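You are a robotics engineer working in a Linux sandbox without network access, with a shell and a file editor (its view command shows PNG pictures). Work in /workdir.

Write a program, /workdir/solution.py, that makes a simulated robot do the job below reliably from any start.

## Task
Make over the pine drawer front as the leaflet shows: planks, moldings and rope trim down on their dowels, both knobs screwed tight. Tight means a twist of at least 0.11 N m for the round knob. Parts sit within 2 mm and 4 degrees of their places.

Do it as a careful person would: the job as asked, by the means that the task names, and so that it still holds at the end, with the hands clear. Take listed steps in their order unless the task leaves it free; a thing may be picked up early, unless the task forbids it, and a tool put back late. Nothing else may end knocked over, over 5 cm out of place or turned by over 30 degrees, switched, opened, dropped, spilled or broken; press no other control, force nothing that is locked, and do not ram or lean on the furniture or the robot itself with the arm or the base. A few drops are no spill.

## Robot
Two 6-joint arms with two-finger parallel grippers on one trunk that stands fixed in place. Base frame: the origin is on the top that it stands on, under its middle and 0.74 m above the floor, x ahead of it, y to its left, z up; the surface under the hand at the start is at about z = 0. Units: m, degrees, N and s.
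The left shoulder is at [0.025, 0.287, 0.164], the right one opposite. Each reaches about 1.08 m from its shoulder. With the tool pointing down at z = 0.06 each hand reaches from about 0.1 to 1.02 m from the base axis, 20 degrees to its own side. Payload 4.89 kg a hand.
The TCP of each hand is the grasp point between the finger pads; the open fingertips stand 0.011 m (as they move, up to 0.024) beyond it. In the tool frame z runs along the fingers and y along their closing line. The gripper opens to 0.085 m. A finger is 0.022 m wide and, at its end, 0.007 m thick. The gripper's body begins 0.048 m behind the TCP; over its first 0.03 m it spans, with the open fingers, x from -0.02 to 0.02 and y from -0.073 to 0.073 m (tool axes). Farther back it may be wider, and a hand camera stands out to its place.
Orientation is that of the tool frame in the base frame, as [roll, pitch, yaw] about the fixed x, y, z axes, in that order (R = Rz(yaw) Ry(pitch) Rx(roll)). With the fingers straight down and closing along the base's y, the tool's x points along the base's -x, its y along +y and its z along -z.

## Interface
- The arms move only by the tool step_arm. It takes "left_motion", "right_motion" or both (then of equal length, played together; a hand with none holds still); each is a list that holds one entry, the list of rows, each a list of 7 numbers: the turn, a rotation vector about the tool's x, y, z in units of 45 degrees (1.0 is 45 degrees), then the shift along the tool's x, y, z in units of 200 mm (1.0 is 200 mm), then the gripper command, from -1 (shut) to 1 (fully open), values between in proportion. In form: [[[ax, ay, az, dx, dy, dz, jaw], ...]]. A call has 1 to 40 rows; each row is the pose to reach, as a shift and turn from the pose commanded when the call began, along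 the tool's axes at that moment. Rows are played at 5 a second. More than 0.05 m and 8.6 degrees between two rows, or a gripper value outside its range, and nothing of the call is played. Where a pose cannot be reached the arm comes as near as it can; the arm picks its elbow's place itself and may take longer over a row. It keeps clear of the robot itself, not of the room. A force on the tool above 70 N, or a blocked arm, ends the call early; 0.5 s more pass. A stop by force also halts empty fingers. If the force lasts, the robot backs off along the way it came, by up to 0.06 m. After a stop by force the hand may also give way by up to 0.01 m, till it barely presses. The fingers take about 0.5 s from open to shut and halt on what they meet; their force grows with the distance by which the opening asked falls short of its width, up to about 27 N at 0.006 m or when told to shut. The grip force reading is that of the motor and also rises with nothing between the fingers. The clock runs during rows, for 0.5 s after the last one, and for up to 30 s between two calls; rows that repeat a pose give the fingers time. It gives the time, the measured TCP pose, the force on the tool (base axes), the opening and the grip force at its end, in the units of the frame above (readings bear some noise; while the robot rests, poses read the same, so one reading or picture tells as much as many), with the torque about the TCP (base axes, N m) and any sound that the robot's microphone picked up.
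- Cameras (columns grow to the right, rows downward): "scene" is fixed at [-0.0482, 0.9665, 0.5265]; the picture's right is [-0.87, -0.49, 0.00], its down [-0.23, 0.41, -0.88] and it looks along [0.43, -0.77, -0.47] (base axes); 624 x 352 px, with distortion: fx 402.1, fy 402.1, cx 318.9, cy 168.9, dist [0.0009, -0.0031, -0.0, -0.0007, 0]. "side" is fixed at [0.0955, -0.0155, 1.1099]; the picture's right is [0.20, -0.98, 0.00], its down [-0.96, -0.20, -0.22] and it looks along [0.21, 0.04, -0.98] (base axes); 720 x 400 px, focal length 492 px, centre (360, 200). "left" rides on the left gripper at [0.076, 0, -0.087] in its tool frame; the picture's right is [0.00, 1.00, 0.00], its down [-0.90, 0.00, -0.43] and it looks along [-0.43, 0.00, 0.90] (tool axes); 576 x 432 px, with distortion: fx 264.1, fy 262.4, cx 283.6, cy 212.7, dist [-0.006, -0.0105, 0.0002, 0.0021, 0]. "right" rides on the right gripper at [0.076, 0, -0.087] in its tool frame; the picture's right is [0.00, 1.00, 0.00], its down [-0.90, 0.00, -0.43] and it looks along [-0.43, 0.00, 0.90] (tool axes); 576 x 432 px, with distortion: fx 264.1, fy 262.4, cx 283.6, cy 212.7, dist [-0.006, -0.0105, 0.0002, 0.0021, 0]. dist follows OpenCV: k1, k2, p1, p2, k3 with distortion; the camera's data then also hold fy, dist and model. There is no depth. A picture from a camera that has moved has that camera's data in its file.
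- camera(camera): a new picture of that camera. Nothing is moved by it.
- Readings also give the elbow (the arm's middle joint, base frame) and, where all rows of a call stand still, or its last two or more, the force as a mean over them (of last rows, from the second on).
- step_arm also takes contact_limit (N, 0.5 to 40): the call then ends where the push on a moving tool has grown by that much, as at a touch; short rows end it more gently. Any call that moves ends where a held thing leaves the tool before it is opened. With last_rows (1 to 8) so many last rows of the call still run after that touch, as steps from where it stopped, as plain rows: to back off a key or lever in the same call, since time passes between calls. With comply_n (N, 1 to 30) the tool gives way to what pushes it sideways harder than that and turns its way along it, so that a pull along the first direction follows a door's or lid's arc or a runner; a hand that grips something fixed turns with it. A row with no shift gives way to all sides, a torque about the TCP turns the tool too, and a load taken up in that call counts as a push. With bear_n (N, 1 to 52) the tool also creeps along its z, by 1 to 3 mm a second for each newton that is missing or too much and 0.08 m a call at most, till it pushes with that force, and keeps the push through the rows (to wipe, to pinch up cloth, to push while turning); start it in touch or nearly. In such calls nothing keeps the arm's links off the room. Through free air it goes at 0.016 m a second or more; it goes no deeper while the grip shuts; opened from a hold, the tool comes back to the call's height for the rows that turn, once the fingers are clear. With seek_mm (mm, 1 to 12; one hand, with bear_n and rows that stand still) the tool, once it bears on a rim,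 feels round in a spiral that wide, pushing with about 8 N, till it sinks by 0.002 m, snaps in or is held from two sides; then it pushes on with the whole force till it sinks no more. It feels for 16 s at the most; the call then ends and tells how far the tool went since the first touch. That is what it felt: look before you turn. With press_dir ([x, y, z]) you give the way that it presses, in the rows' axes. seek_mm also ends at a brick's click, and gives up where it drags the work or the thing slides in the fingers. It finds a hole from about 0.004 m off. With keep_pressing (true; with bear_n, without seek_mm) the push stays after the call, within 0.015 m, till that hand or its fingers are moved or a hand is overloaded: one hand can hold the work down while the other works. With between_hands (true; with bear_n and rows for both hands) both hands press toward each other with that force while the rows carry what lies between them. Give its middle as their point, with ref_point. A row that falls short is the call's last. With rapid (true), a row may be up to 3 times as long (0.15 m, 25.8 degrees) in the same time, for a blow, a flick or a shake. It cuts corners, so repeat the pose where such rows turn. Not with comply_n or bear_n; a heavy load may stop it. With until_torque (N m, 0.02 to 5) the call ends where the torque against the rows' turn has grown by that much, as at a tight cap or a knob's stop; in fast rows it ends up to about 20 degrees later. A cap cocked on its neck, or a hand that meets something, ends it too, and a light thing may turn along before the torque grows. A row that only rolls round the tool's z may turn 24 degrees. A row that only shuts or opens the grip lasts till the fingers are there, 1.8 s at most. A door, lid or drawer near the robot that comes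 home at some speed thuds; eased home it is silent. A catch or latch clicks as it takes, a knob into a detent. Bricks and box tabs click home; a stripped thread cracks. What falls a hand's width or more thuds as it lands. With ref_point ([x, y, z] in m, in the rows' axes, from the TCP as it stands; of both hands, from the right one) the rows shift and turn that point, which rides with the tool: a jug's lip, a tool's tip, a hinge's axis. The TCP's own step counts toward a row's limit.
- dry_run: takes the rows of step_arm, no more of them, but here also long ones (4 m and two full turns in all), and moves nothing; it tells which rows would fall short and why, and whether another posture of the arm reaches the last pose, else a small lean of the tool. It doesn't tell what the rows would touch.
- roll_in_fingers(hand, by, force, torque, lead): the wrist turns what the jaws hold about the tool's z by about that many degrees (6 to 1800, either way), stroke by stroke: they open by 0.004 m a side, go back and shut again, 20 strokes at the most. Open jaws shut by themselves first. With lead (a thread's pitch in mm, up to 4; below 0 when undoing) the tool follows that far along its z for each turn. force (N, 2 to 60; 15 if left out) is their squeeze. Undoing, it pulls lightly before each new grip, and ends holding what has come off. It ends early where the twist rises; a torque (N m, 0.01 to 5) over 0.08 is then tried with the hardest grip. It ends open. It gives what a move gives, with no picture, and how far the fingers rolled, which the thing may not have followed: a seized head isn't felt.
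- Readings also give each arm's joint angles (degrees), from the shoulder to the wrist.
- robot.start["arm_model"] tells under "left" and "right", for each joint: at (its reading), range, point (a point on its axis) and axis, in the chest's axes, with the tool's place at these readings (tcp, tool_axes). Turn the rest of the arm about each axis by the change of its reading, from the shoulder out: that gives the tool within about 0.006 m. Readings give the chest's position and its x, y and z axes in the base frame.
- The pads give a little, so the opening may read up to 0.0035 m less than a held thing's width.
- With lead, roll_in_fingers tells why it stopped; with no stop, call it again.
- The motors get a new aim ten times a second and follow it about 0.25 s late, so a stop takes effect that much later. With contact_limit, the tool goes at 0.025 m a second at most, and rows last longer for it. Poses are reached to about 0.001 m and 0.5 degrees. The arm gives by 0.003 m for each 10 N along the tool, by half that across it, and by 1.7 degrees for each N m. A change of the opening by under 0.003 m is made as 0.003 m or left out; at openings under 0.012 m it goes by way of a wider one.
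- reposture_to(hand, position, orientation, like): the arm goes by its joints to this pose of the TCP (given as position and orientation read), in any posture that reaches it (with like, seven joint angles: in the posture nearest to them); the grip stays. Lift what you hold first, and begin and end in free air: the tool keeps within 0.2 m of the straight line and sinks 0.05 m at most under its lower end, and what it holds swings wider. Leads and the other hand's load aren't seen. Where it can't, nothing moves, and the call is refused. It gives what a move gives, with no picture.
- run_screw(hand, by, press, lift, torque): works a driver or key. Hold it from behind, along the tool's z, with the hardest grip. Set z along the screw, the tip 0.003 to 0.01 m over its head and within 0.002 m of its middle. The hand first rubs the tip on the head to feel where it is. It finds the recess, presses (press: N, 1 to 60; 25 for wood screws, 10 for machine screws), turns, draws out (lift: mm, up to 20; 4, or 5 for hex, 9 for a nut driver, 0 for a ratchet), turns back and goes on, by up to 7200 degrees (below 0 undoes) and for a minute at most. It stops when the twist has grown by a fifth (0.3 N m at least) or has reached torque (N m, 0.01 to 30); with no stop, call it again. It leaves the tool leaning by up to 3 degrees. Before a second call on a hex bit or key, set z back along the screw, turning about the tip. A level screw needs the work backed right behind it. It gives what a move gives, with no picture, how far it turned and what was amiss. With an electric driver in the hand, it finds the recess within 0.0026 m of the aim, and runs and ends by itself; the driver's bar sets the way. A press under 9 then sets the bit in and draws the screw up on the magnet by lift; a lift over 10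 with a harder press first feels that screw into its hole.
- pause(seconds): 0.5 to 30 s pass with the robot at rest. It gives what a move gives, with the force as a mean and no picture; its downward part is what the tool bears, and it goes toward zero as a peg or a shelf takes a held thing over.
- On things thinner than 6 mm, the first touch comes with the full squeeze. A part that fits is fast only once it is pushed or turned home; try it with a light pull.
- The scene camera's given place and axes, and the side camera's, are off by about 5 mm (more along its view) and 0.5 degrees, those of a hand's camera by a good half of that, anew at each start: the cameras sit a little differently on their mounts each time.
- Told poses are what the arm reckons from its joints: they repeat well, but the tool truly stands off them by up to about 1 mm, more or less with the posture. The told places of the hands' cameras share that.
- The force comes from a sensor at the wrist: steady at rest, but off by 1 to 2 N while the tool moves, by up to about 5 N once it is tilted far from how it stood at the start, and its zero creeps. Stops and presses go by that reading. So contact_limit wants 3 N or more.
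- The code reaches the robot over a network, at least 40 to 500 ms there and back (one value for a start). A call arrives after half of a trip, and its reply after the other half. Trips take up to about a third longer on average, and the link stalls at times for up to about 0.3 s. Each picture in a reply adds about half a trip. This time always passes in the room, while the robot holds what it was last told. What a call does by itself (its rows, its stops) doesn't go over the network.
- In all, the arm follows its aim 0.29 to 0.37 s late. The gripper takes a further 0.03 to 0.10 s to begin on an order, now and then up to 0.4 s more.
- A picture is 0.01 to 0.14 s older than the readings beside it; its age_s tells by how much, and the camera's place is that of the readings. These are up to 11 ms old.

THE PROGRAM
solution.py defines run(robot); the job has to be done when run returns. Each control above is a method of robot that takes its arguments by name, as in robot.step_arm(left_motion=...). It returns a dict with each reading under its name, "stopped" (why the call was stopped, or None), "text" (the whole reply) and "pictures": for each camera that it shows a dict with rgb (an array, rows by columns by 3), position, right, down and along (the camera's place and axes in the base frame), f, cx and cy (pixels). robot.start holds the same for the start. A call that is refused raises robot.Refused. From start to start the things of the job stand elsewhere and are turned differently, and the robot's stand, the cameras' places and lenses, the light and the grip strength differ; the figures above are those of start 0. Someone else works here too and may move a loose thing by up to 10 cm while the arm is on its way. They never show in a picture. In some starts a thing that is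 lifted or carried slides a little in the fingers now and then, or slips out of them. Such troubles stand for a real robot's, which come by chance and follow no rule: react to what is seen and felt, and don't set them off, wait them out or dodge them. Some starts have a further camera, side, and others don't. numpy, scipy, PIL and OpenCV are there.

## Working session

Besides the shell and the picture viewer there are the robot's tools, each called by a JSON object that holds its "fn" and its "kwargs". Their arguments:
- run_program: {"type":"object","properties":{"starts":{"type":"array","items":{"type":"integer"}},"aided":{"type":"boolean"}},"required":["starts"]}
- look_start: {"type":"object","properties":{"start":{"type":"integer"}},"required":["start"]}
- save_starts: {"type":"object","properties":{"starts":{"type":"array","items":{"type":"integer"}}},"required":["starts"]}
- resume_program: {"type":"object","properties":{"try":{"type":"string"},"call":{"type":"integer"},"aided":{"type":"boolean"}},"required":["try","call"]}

Start 0 reads:
time: 0.0
left_position: [0.5394, 0.1545, 0.3138]
left_orientation: [180.0, 0.0, -179.9]
left_wrist_force: [0.0, 0.0, 0.0]
left_torque: [0.0, 0.0, 0.0]
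left_opening: 0.0852
left_grasp_force: 0.1
left_joint angles: [14.8, 5.5, 0.0, 89.1, 94.6, 90.0, 14.9]
left_elbow: [0.097, 0.403, 0.5869]
right_position: [0.5392, -0.2923, 0.3216]
right_orientation: [-180.0, 0.0, 180.0]
right_wrist_force: [0.0, 0.0, 0.0]
right_torque: [0.0, 0.0, 0.0]
right_opening: 0.0852
right_grasp_force: 0.1
right_joint angles: [-0.8, -1.8, 0.0, 95.5, 93.6, 90.0, -0.8]
right_elbow: [0.0468, -0.4129, 0.5891]
chest position: [0.0, -0.0001, 0.1641]
chest axes: [[1.0, 0.0004, 0.0], [-0.0004, 1.0, 0.0], [0.0, 0.0, 1.0]]
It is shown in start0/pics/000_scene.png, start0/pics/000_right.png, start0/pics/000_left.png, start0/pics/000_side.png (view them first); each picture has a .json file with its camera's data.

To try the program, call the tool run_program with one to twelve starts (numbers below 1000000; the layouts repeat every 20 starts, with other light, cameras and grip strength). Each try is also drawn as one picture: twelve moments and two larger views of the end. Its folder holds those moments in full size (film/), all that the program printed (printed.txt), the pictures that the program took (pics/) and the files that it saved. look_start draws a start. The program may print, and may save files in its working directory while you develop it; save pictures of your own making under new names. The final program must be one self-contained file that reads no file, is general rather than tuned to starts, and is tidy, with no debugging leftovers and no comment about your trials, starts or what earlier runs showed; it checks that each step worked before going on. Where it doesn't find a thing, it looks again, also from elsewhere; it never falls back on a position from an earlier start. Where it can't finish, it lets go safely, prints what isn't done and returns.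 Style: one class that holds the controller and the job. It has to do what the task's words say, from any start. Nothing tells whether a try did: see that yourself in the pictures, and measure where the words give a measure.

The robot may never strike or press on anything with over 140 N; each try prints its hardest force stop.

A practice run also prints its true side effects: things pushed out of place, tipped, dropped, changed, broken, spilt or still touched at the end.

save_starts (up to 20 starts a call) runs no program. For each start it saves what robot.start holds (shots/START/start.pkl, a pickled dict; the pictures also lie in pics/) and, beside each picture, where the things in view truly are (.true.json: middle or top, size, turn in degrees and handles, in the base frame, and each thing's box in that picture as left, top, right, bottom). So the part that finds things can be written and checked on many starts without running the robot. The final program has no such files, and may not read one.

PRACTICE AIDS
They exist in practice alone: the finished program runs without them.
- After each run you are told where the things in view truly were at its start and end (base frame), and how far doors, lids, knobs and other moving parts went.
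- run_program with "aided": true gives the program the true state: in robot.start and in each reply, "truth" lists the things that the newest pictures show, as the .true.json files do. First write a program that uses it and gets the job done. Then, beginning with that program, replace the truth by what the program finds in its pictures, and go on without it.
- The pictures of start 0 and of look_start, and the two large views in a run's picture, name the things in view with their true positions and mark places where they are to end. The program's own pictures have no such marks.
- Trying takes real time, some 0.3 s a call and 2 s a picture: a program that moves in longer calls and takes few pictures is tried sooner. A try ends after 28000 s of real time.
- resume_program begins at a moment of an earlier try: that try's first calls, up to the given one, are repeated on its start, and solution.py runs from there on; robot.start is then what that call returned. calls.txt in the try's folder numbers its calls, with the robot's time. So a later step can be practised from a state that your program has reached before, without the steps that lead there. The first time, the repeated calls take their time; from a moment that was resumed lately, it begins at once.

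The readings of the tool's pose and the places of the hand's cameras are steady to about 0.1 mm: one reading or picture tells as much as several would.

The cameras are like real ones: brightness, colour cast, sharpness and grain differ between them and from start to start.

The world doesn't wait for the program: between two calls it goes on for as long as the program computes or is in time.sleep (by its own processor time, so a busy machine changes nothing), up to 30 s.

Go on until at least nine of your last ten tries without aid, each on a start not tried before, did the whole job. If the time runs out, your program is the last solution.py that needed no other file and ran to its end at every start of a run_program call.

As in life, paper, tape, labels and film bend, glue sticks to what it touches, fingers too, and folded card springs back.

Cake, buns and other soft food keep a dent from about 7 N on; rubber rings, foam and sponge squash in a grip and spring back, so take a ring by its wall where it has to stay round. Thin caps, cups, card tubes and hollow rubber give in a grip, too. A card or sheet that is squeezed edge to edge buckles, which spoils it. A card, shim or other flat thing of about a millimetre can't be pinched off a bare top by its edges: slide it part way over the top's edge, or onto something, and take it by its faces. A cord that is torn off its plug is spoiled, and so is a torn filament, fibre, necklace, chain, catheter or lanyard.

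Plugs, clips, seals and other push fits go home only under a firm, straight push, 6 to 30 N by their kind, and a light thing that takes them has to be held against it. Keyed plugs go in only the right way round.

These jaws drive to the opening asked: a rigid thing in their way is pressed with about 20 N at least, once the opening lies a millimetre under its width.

```bash
cd /workdir; ls -laR . | head -50; for f in start0/pics/*.json; do echo $f; cat $f; echo; done
```

```text
.:
total 16
drwxr-xr-x  4 agent agent 4096 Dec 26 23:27 .
drwxr-xr-x 22 root  root  4096 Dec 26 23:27 ..
drwxr-xr-x  2 agent agent 4096 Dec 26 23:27 pics
drwxr-xr-x  3 agent agent 4096 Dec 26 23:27 start0

./pics:
total 8
drwxr-xr-x 2 agent agent 4096 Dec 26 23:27 .
drwxr-xr-x 4 agent agent 4096 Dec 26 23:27 ..

./start0:
total 12
drwxr-xr-x 3 agent agent 4096 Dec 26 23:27 .
drwxr-xr-x 4 agent agent 4096 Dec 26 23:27 ..
drwxr-xr-x 2 agent agent 4096 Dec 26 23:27 pics

./start0/pics:
total 1312
drwxr-xr-x 2 agent agent   4096 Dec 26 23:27 .
drwxr-xr-x 3 agent agent   4096 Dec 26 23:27 ..
-rw-r--r-- 1 agent agent    273 Jan  1  1970 000_left.json
-rw-r--r-- 1 agent agent 348309 Jan  1  1970 000_left.png
-rw-r--r-- 1 agent agent    276 Jan  1  1970 000_right.json
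-rw-r--r-- 1 agent agent 262284 Jan  1  1970 000_right.png
-rw-r--r-- 1 agent agent    274 Jan  1  1970 000_scene.json
-rw-r--r-- 1 agent agent 276778 Jan  1  1970 000_scene.png
-rw-r--r-- 1 agent agent    198 Jan  1  1970 000_side.json
-rw-r--r-- 1 agent agent 417985 Jan  1  1970 000_side.png
start0/pics/000_left.json
{"position": [0.4621, 0.1545, 0.4005], "right": [0.0001, 1.0, -0.0023], "down": [0.9024, 0.001, 0.4309], "along": [0.4309, -0.0022, -0.9024], "f": 264.1, "cx": 283.6, "cy": 212.7, "fy": 262.4, "dist": [-0.006, -0.0105, 0.0002, 0.0021, 0], "model": "radial", "age_s": 0.037}
start0/pics/000_right.json
{"position": [0.4626, -0.2923, 0.4085], "right": [-0.0001, 1.0, -0.0017], "down": [0.9026, 0.0008, 0.4305], "along": [0.4305, -0.0015, -0.9026], "f": 264.1, "cx": 283.6, "cy": 212.7, "fy": 262.4, "dist": [-0.006, -0.0105, 0.0002, 0.0021, 0], "model": "radial", "age_s": 0.038}
start0/pics/000_scene.json
{"position": [-0.0482, 0.9665, 0.5265], "right": [-0.8711, -0.4912, 0.0], "down": [-0.2297, 0.4073, -0.8839], "along": [0.4342, -0.77, -0.4676], "f": 402.1, "cx": 318.9, "cy": 168.9, "fy": 402.1, "dist": [0.0009, -0.0031, -0.0, -0.0007, 0], "model": "radial", "age_s": 0.05}
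start0/pics/000_side.json
{"position": [0.0955, -0.0155, 1.1099], "right": [0.2007, -0.9797, 0.0], "down": [-0.9567, -0.196, -0.2151], "along": [0.2108, 0.0432, -0.9766], "f": 491.9, "cx": 360.0, "cy": 200.0, "age_s": 0.043}
```

View /workdir/start0/pics/000_scene.png

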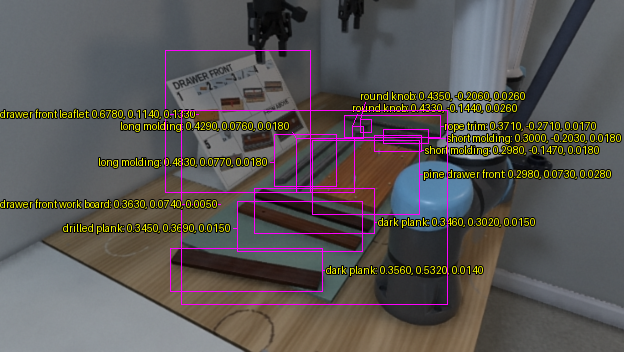

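View /workdir/start0/pics/000_side.png

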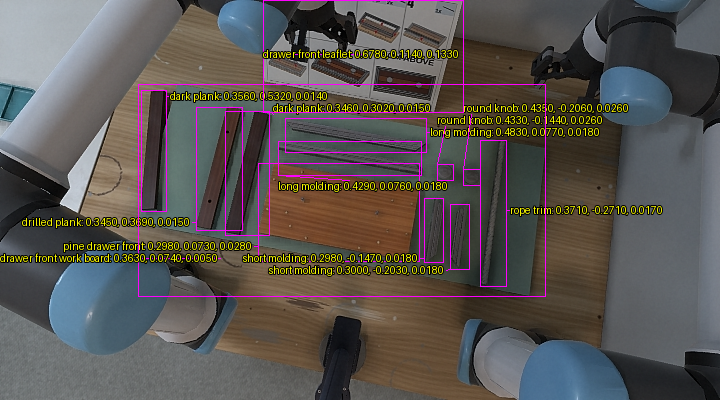

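View /workdir/start0/pics/000_left.png

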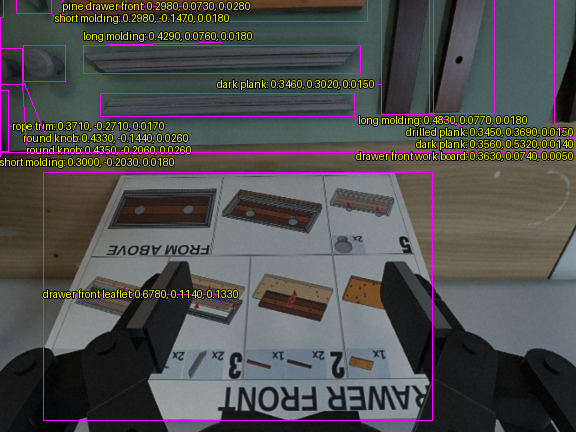

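View /workdir/start0/pics/000_right.png

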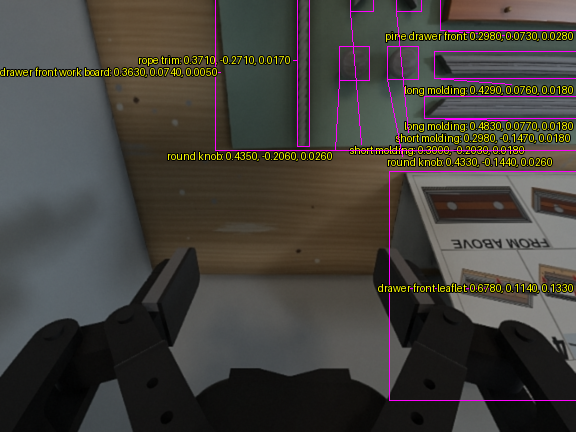

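{"fn": "save_starts", "kwargs": {"starts": [0,1,2,3,4,5,6,7,8,9,10,11,12,13,14,15,16,17,18,19]}}

```text
shots/0: start.pkl, pics/000_scene.true.json, pics/000_right.true.json, pics/000_left.true.json, pics/000_side.true.json
shots/1: start.pkl, pics/000_scene.true.json, pics/000_right.true.json, pics/000_left.true.json, pics/000_side.true.json
shots/2: start.pkl, pics/000_scene.true.json, pics/000_right.true.json, pics/000_left.true.json, pics/000_side.true.json
shots/3: start.pkl, pics/000_scene.true.json, pics/000_right.true.json, pics/000_left.true.json, pics/000_side.true.json
shots/4: start.pkl, pics/000_scene.true.json, pics/000_right.true.json, pics/000_left.true.json, pics/000_side.true.json
shots/5: start.pkl, pics/000_scene.true.json, pics/000_right.true.json, pics/000_left.true.json, pics/000_side.true.json
shots/6: start.pkl, pics/000_scene.true.json, pics/000_right.true.json, pics/000_left.true.json, pics/000_side.true.json
shots/7: start.pkl, pics/000_scene.true.json, pics/000_right.true.json, pics/000_left.true.json, pics/000_side.true.json
shots/8: start.pkl, pics/000_scene.true.json, pics/000_right.true.json, pics/000_left.true.json, pics/000_side.true.json
shots/9: start.pkl, pics/000_scene.true.json, pics/000_right.true.json, pics/000_left.true.json, pics/000_side.true.json
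shots/10: start.pkl, pics/000_scene.true.json, pics/000_right.true.json, pics/000_left.true.json, pics/000_side.true.json
shots/11: start.pkl, pics/000_scene.true.json, pics/000_right.true.json, pics/000_left.true.json, pics/000_side.true.json
shots/12: start.pkl, pics/000_scene.true.json, pics/000_right.true.json, pics/000_left.true.json, pics/000_side.true.json
shots/13: start.pkl, pics/000_scene.true.json, pics/000_right.true.json, pics/000_left.true.json, pics/000_side.true.json
shots/14: start.pkl, pics/000_scene.true.json, pics/000_right.true.json, pics/000_left.true.json, pics/000_side.true.json
shots/15: start.pkl, pics/000_scene.true.json, pics/000_right.true.json, pics/000_left.true.json, pics/000_side.true.json
shots/16: start.pkl, pics/000_scene.true.json, pics/000_right.true.json, pics/000_left.true.json, pics/000_side.true.json
shots/17: start.pkl, pics/000_scene.true.json, pics/000_right.true.json, pics/000_left.true.json, pics/000_side.true.json
shots/18: start.pkl, pics/000_scene.true.json, pics/000_right.true.json, pics/000_left.true.json, pics/000_side.true.json
shots/19: start.pkl, pics/000_scene.true.json, pics/000_right.true.json, pics/000_left.true.json, pics/000_side.true.json
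```

```bash
cd /workdir; nproc; free -g; python3 -c "import cv2, numpy, scipy, sys; print(cv2.__version__, numpy.__version__, scipy.__version__, sys.version)"; pip list 2>/dev/null
```

```text
2
               total        used        free      shared  buff/cache   available
Mem:               3           0           3           0           0           3
Swap:              0           0           0
4.12.0 2.3.5 1.16.1 3.13.15 (main, Aug  5 2026, 12:25:43) [GCC 15.3.0]
```

```bash
cd /workdir; ls -R shots/0; cat shots/0/pics/000_side.true.json; echo; python3 -c "
import pickle
s=pickle.load(open('shots/0/start.pkl','rb'))
for k,v in s.items():
    if k=='pictures':
        for c,p in v.items(): print(c,{a:(b if a!='rgb' else b.shape) for a,b in p.items()})
    else: print(k,':',v)
"
```

```text
shots/0:
pics
start.pkl

shots/0/pics:
000_left.json
000_left.png
000_left.true.json
000_right.json
000_right.png
000_right.true.json
000_scene.json
000_scene.png
000_scene.true.json
000_side.json
000_side.png
000_side.true.json
{"time_s": 0.0, "things": [{"name": "pine drawer front", "centre": [0.298, 0.073, 0.028], "size": [0.34, 0.166, 0.038], "yaw": -89.0, "tilt": 0, "foot_top_z": [0.009, 0.047], "box": [258, 163, 419, 261]}, {"name": "long molding", "centre": [0.429, 0.076, 0.018], "size": [0.339, 0.022, 0.017], "yaw": -89.0, "tilt": 0, "foot_top_z": [0.009, 0.026], "box": [278, 141, 421, 175]}, {"name": "long molding", "centre": [0.483, 0.077, 0.018], "size": [0.339, 0.022, 0.017], "yaw": 91.0, "tilt": 0, "foot_top_z": [0.009, 0.026], "box": [285, 118, 426, 152]}, {"name": "short molding", "centre": [0.298, -0.147, 0.018], "size": [0.149, 0.022, 0.017], "yaw": -179.0, "tilt": 0, "foot_top_z": [0.009, 0.026], "box": [424, 198, 443, 262]}, {"name": "short molding", "centre":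 [0.3, -0.203, 0.018], "size": [0.149, 0.022, 0.017], "yaw": 1.0, "tilt": 0, "foot_top_z": [0.009, 0.026], "box": [450, 204, 469, 269]}, {"name": "drilled plank", "centre": [0.345, 0.369, 0.015], "size": [0.295, 0.034, 0.012], "yaw": 1.0, "tilt": 0, "foot_top_z": [0.009, 0.021], "box": [196, 107, 242, 230]}, {"name": "dark plank", "centre": [0.346, 0.302, 0.015], "size": [0.295, 0.034, 0.012], "yaw": 1.0, "tilt": 0, "foot_top_z": [0.009, 0.021], "box": [225, 111, 269, 235]}, {"name": "dark plank", "centre": [0.356, 0.532, 0.014], "size": [0.295, 0.034, 0.012], "yaw": 13.0, "tilt": 9, "foot_top_z": [0.0, 0.027], "box": [141, 90, 166, 211]}, {"name": "rope trim", "centre": [0.371, -0.271, 0.017], "size": [0.34, 0.014, 0.016], "yaw": 1.0, "tilt": 0, "foot_top_z": [0.009, 0.025], "box": [480, 140, 506, 286]}, {"name": "round knob", "centre": [0.433, -0.144, 0.026], "size": [0.036, 0.036, 0.035], "yaw": -89.0, "tilt": 0, "foot_top_z": [0.009, 0.044], "box": [437, 164, 453, 180]}, {"name": "round knob", "centre": [0.435, -0.206, 0.026], "size": [0.036, 0.036, 0.035], "yaw": -89.0, "tilt": 0, "foot_top_z": [0.009, 0.044], "box": [463, 169, 480, 185]}, {"name": "drawer front leaflet", "centre": [0.678, 0.114, 0.133], "size": [0.42, 0.193, 0.265], "yaw": -89.0, "tilt": 0, "foot_top_z": [0.0, 0.265], "box": [263, 0, 463, 112]}, {"name": "drawer front work board", "centre": [0.363, 0.074, 0.005], "size": [0.9, 0.35, 0.009], "yaw": -89.0, "tilt": 0, "foot_top_z": [0.0, 0.009], "box": [138, 84, 545, 296]}]}
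stopped : None
text : time: 0.0
left_position: [0.5394, 0.1545, 0.3138]
left_orientation: [180.0, 0.0, -179.9]
left_wrist_force: [0.0, 0.0, 0.0]
left_torque: [0.0, 0.0, 0.0]
left_opening: 0.0852
left_grasp_force: 0.1
left_joint angles: [14.8, 5.5, 0.0, 89.1, 94.6, 90.0, 14.9]
left_elbow: [0.097, 0.403, 0.5869]
right_position: [0.5392, -0.2923, 0.3216]
right_orientation: [-180.0, 0.0, 180.0]
right_wrist_force: [0.0, 0.0, 0.0]
right_torque: [0.0, 0.0, 0.0]
right_opening: 0.0852
right_grasp_force: 0.1
right_joint angles: [-0.8, -1.8, 0.0, 95.5, 93.6, 90.0, -0.8]
right_elbow: [0.0468, -0.4129, 0.5891]
chest position: [0.0, -0.0001, 0.1641]
chest axes: [[1.0, 0.0004, 0.0], [-0.0004, 1.0, 0.0], [0.0, 0.0, 1.0]]
time : 0.0
left_position : [0.5394, 0.1545, 0.3138]
left_orientation : [180.0, 0.0, -179.9]
left_wrist_force : [0.0, 0.0, 0.0]
left_torque : [0.0, 0.0, 0.0]
left_opening : 0.0852
left_grasp_force : 0.1
left_joint angles : [14.8, 5.5, 0.0, 89.1, 94.6, 90.0, 14.9]
left_elbow : [0.097, 0.403, 0.5869]
right_position : [0.5392, -0.2923, 0.3216]
right_orientation : [-180.0, 0.0, 180.0]
right_wrist_force : [0.0, 0.0, 0.0]
right_torque : [0.0, 0.0, 0.0]
right_opening : 0.0852
right_grasp_force : 0.1
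right_joint angles : [-0.8, -1.8, 0.0, 95.5, 93.6, 90.0, -0.8]
right_elbow : [0.0468, -0.4129, 0.5891]
chest position : [0.0, -0.0001, 0.1641]
chest axes : [[1.0, 0.0004, 0.0], [-0.0004, 1.0, 0.0], [0.0, 0.0, 1.0]]
scene {'position': array([-0.0482,  0.9665,  0.5265]), 'right': array([-0.8711, -0.4912,  0.    ]), 'down': array([-0.2297,  0.4073, -0.8839]), 'along': array([ 0.4342, -0.77  , -0.4676]), 'f': 402.1, 'cx': 318.9, 'cy': 168.9, 'fy': 402.1, 'dist': array([ 0.0009, -0.0031, -0.    , -0.0007,  0.    ]), 'model': 'radial', 'age_s': 0.05, 'rgb': (352, 624, 3)}
right {'position': array([ 0.4626, -0.2923,  0.4085]), 'right': array([-1.0e-04,  1.0e+00, -1.7e-03]), 'down': array([9.026e-01, 8.000e-04, 4.305e-01]), 'along': array([ 0.4305, -0.0015, -0.9026]), 'f': 264.1, 'cx': 283.6, 'cy': 212.7, 'fy': 262.4, 'dist': array([-0.006 , -0.0105,  0.0002,  0.0021,  0.    ]), 'model': 'radial', 'age_s': 0.038, 'rgb': (432, 576, 3)}
left {'position': array([0.4621, 0.1545, 0.4005]), 'right': array([ 1.0e-04,  1.0e+00, -2.3e-03]), 'down': array([0.9024, 0.001 , 0.4309]), 'along': array([ 0.4309, -0.0022, -0.9024]), 'f': 264.1, 'cx': 283.6, 'cy': 212.7, 'fy': 262.4, 'dist': array([-0.006 , -0.0105,  0.0002,  0.0021,  0.    ]), 'model': 'radial', 'age_s': 0.037, 'rgb': (432, 576, 3)}
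side {'position': array([ 0.0955, -0.0155,  1.1099]), 'right': array([ 0.2007, -0.9797,  0.    ]), 'down': array([-0.9567, -0.196 , -0.2151]), 'along': array([ 0.2108,  0.0432, -0.9766]), 'f': 491.9, 'cx': 360.0, 'cy': 200.0, 'age_s': 0.043, 'rgb': (400, 720, 3)}
arm_model : {'left': {'at': [14.82, 5.49, 0.0, 89.05, 94.57, 89.98, 14.86], 'range': [[-170.0, 170.0], [-95.0, 112.0], [0.0, 0.0], [2.0, 164.0], [-66.0, 273.0], [-170.0, 170.0], [-175.0, 175.0]], 'point': [[0.06, 0.42, 0.0], [0.0247, 0.2866, 0.0], [0.0247, 0.2866, 0.0], [0.0975, 0.4028, 0.4231], [0.4753, 0.3029, 0.392], [0.4428, 0.1801, 0.392], [0.5395, 0.1545, 0.292]], 'axis': [[0.0, 0.0, -1.0], [0.2558, 0.9667, 0.0], [0.0, 0.0, 0.0], [0.2558, 0.9667, 0.0], [-0.2558, -0.9667, 0.0], [0.9667, -0.2558, 0.0004], [-0.0003, 0.0005, 1.0]], 'slides': [False, False, False, False, False, False, False], 'tcp': [0.5396, 0.1544, 0.15], 'tool_axes': [[-1.0, -0.0007, -0.0003], [-0.0007, 1.0, -0.0005], [0.0003, -0.0005, -1.0]]}, 'right': {'at': [-0.78, -1.85, 0.0, 95.51, 93.65, 90.0, -0.8], 'range': [[-170.0, 170.0], [-95.0, 112.0], [0.0, 0.0], [2.0, 164.0], [-66.0, 273.0], [-170.0, 170.0], [-175.0, 175.0]], 'point': [[0.06, -0.42, 0.0], [0.0619, -0.282, 0.0], [0.0619, -0.282, 0.0], [0.0464, -0.4128, 0.4248], [0.4376, -0.4181, 0.3998], [0.4393, -0.2911, 0.3998], [0.5392, -0.2925, 0.2998]], 'axis': [[0.0, 0.0, 1.0], [0.0135, 0.9999, 0.0], [0.0, 0.0, 0.0], [0.0135, 0.9999, 0.0], [-0.0135, -0.9999, 0.0], [-0.9999, 0.0135, 0.0003], [-0.0003, 0.0, -1.0]], 'slides': [False, False, False, False, False, False, False], 'tcp': [0.5392, -0.2925, 0.1577], 'tool_axes': [[-1.0, -0.0005, 0.0003], [-0.0005, 1.0, 0.0], [-0.0003, 0.0, -1.0]]}}
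```

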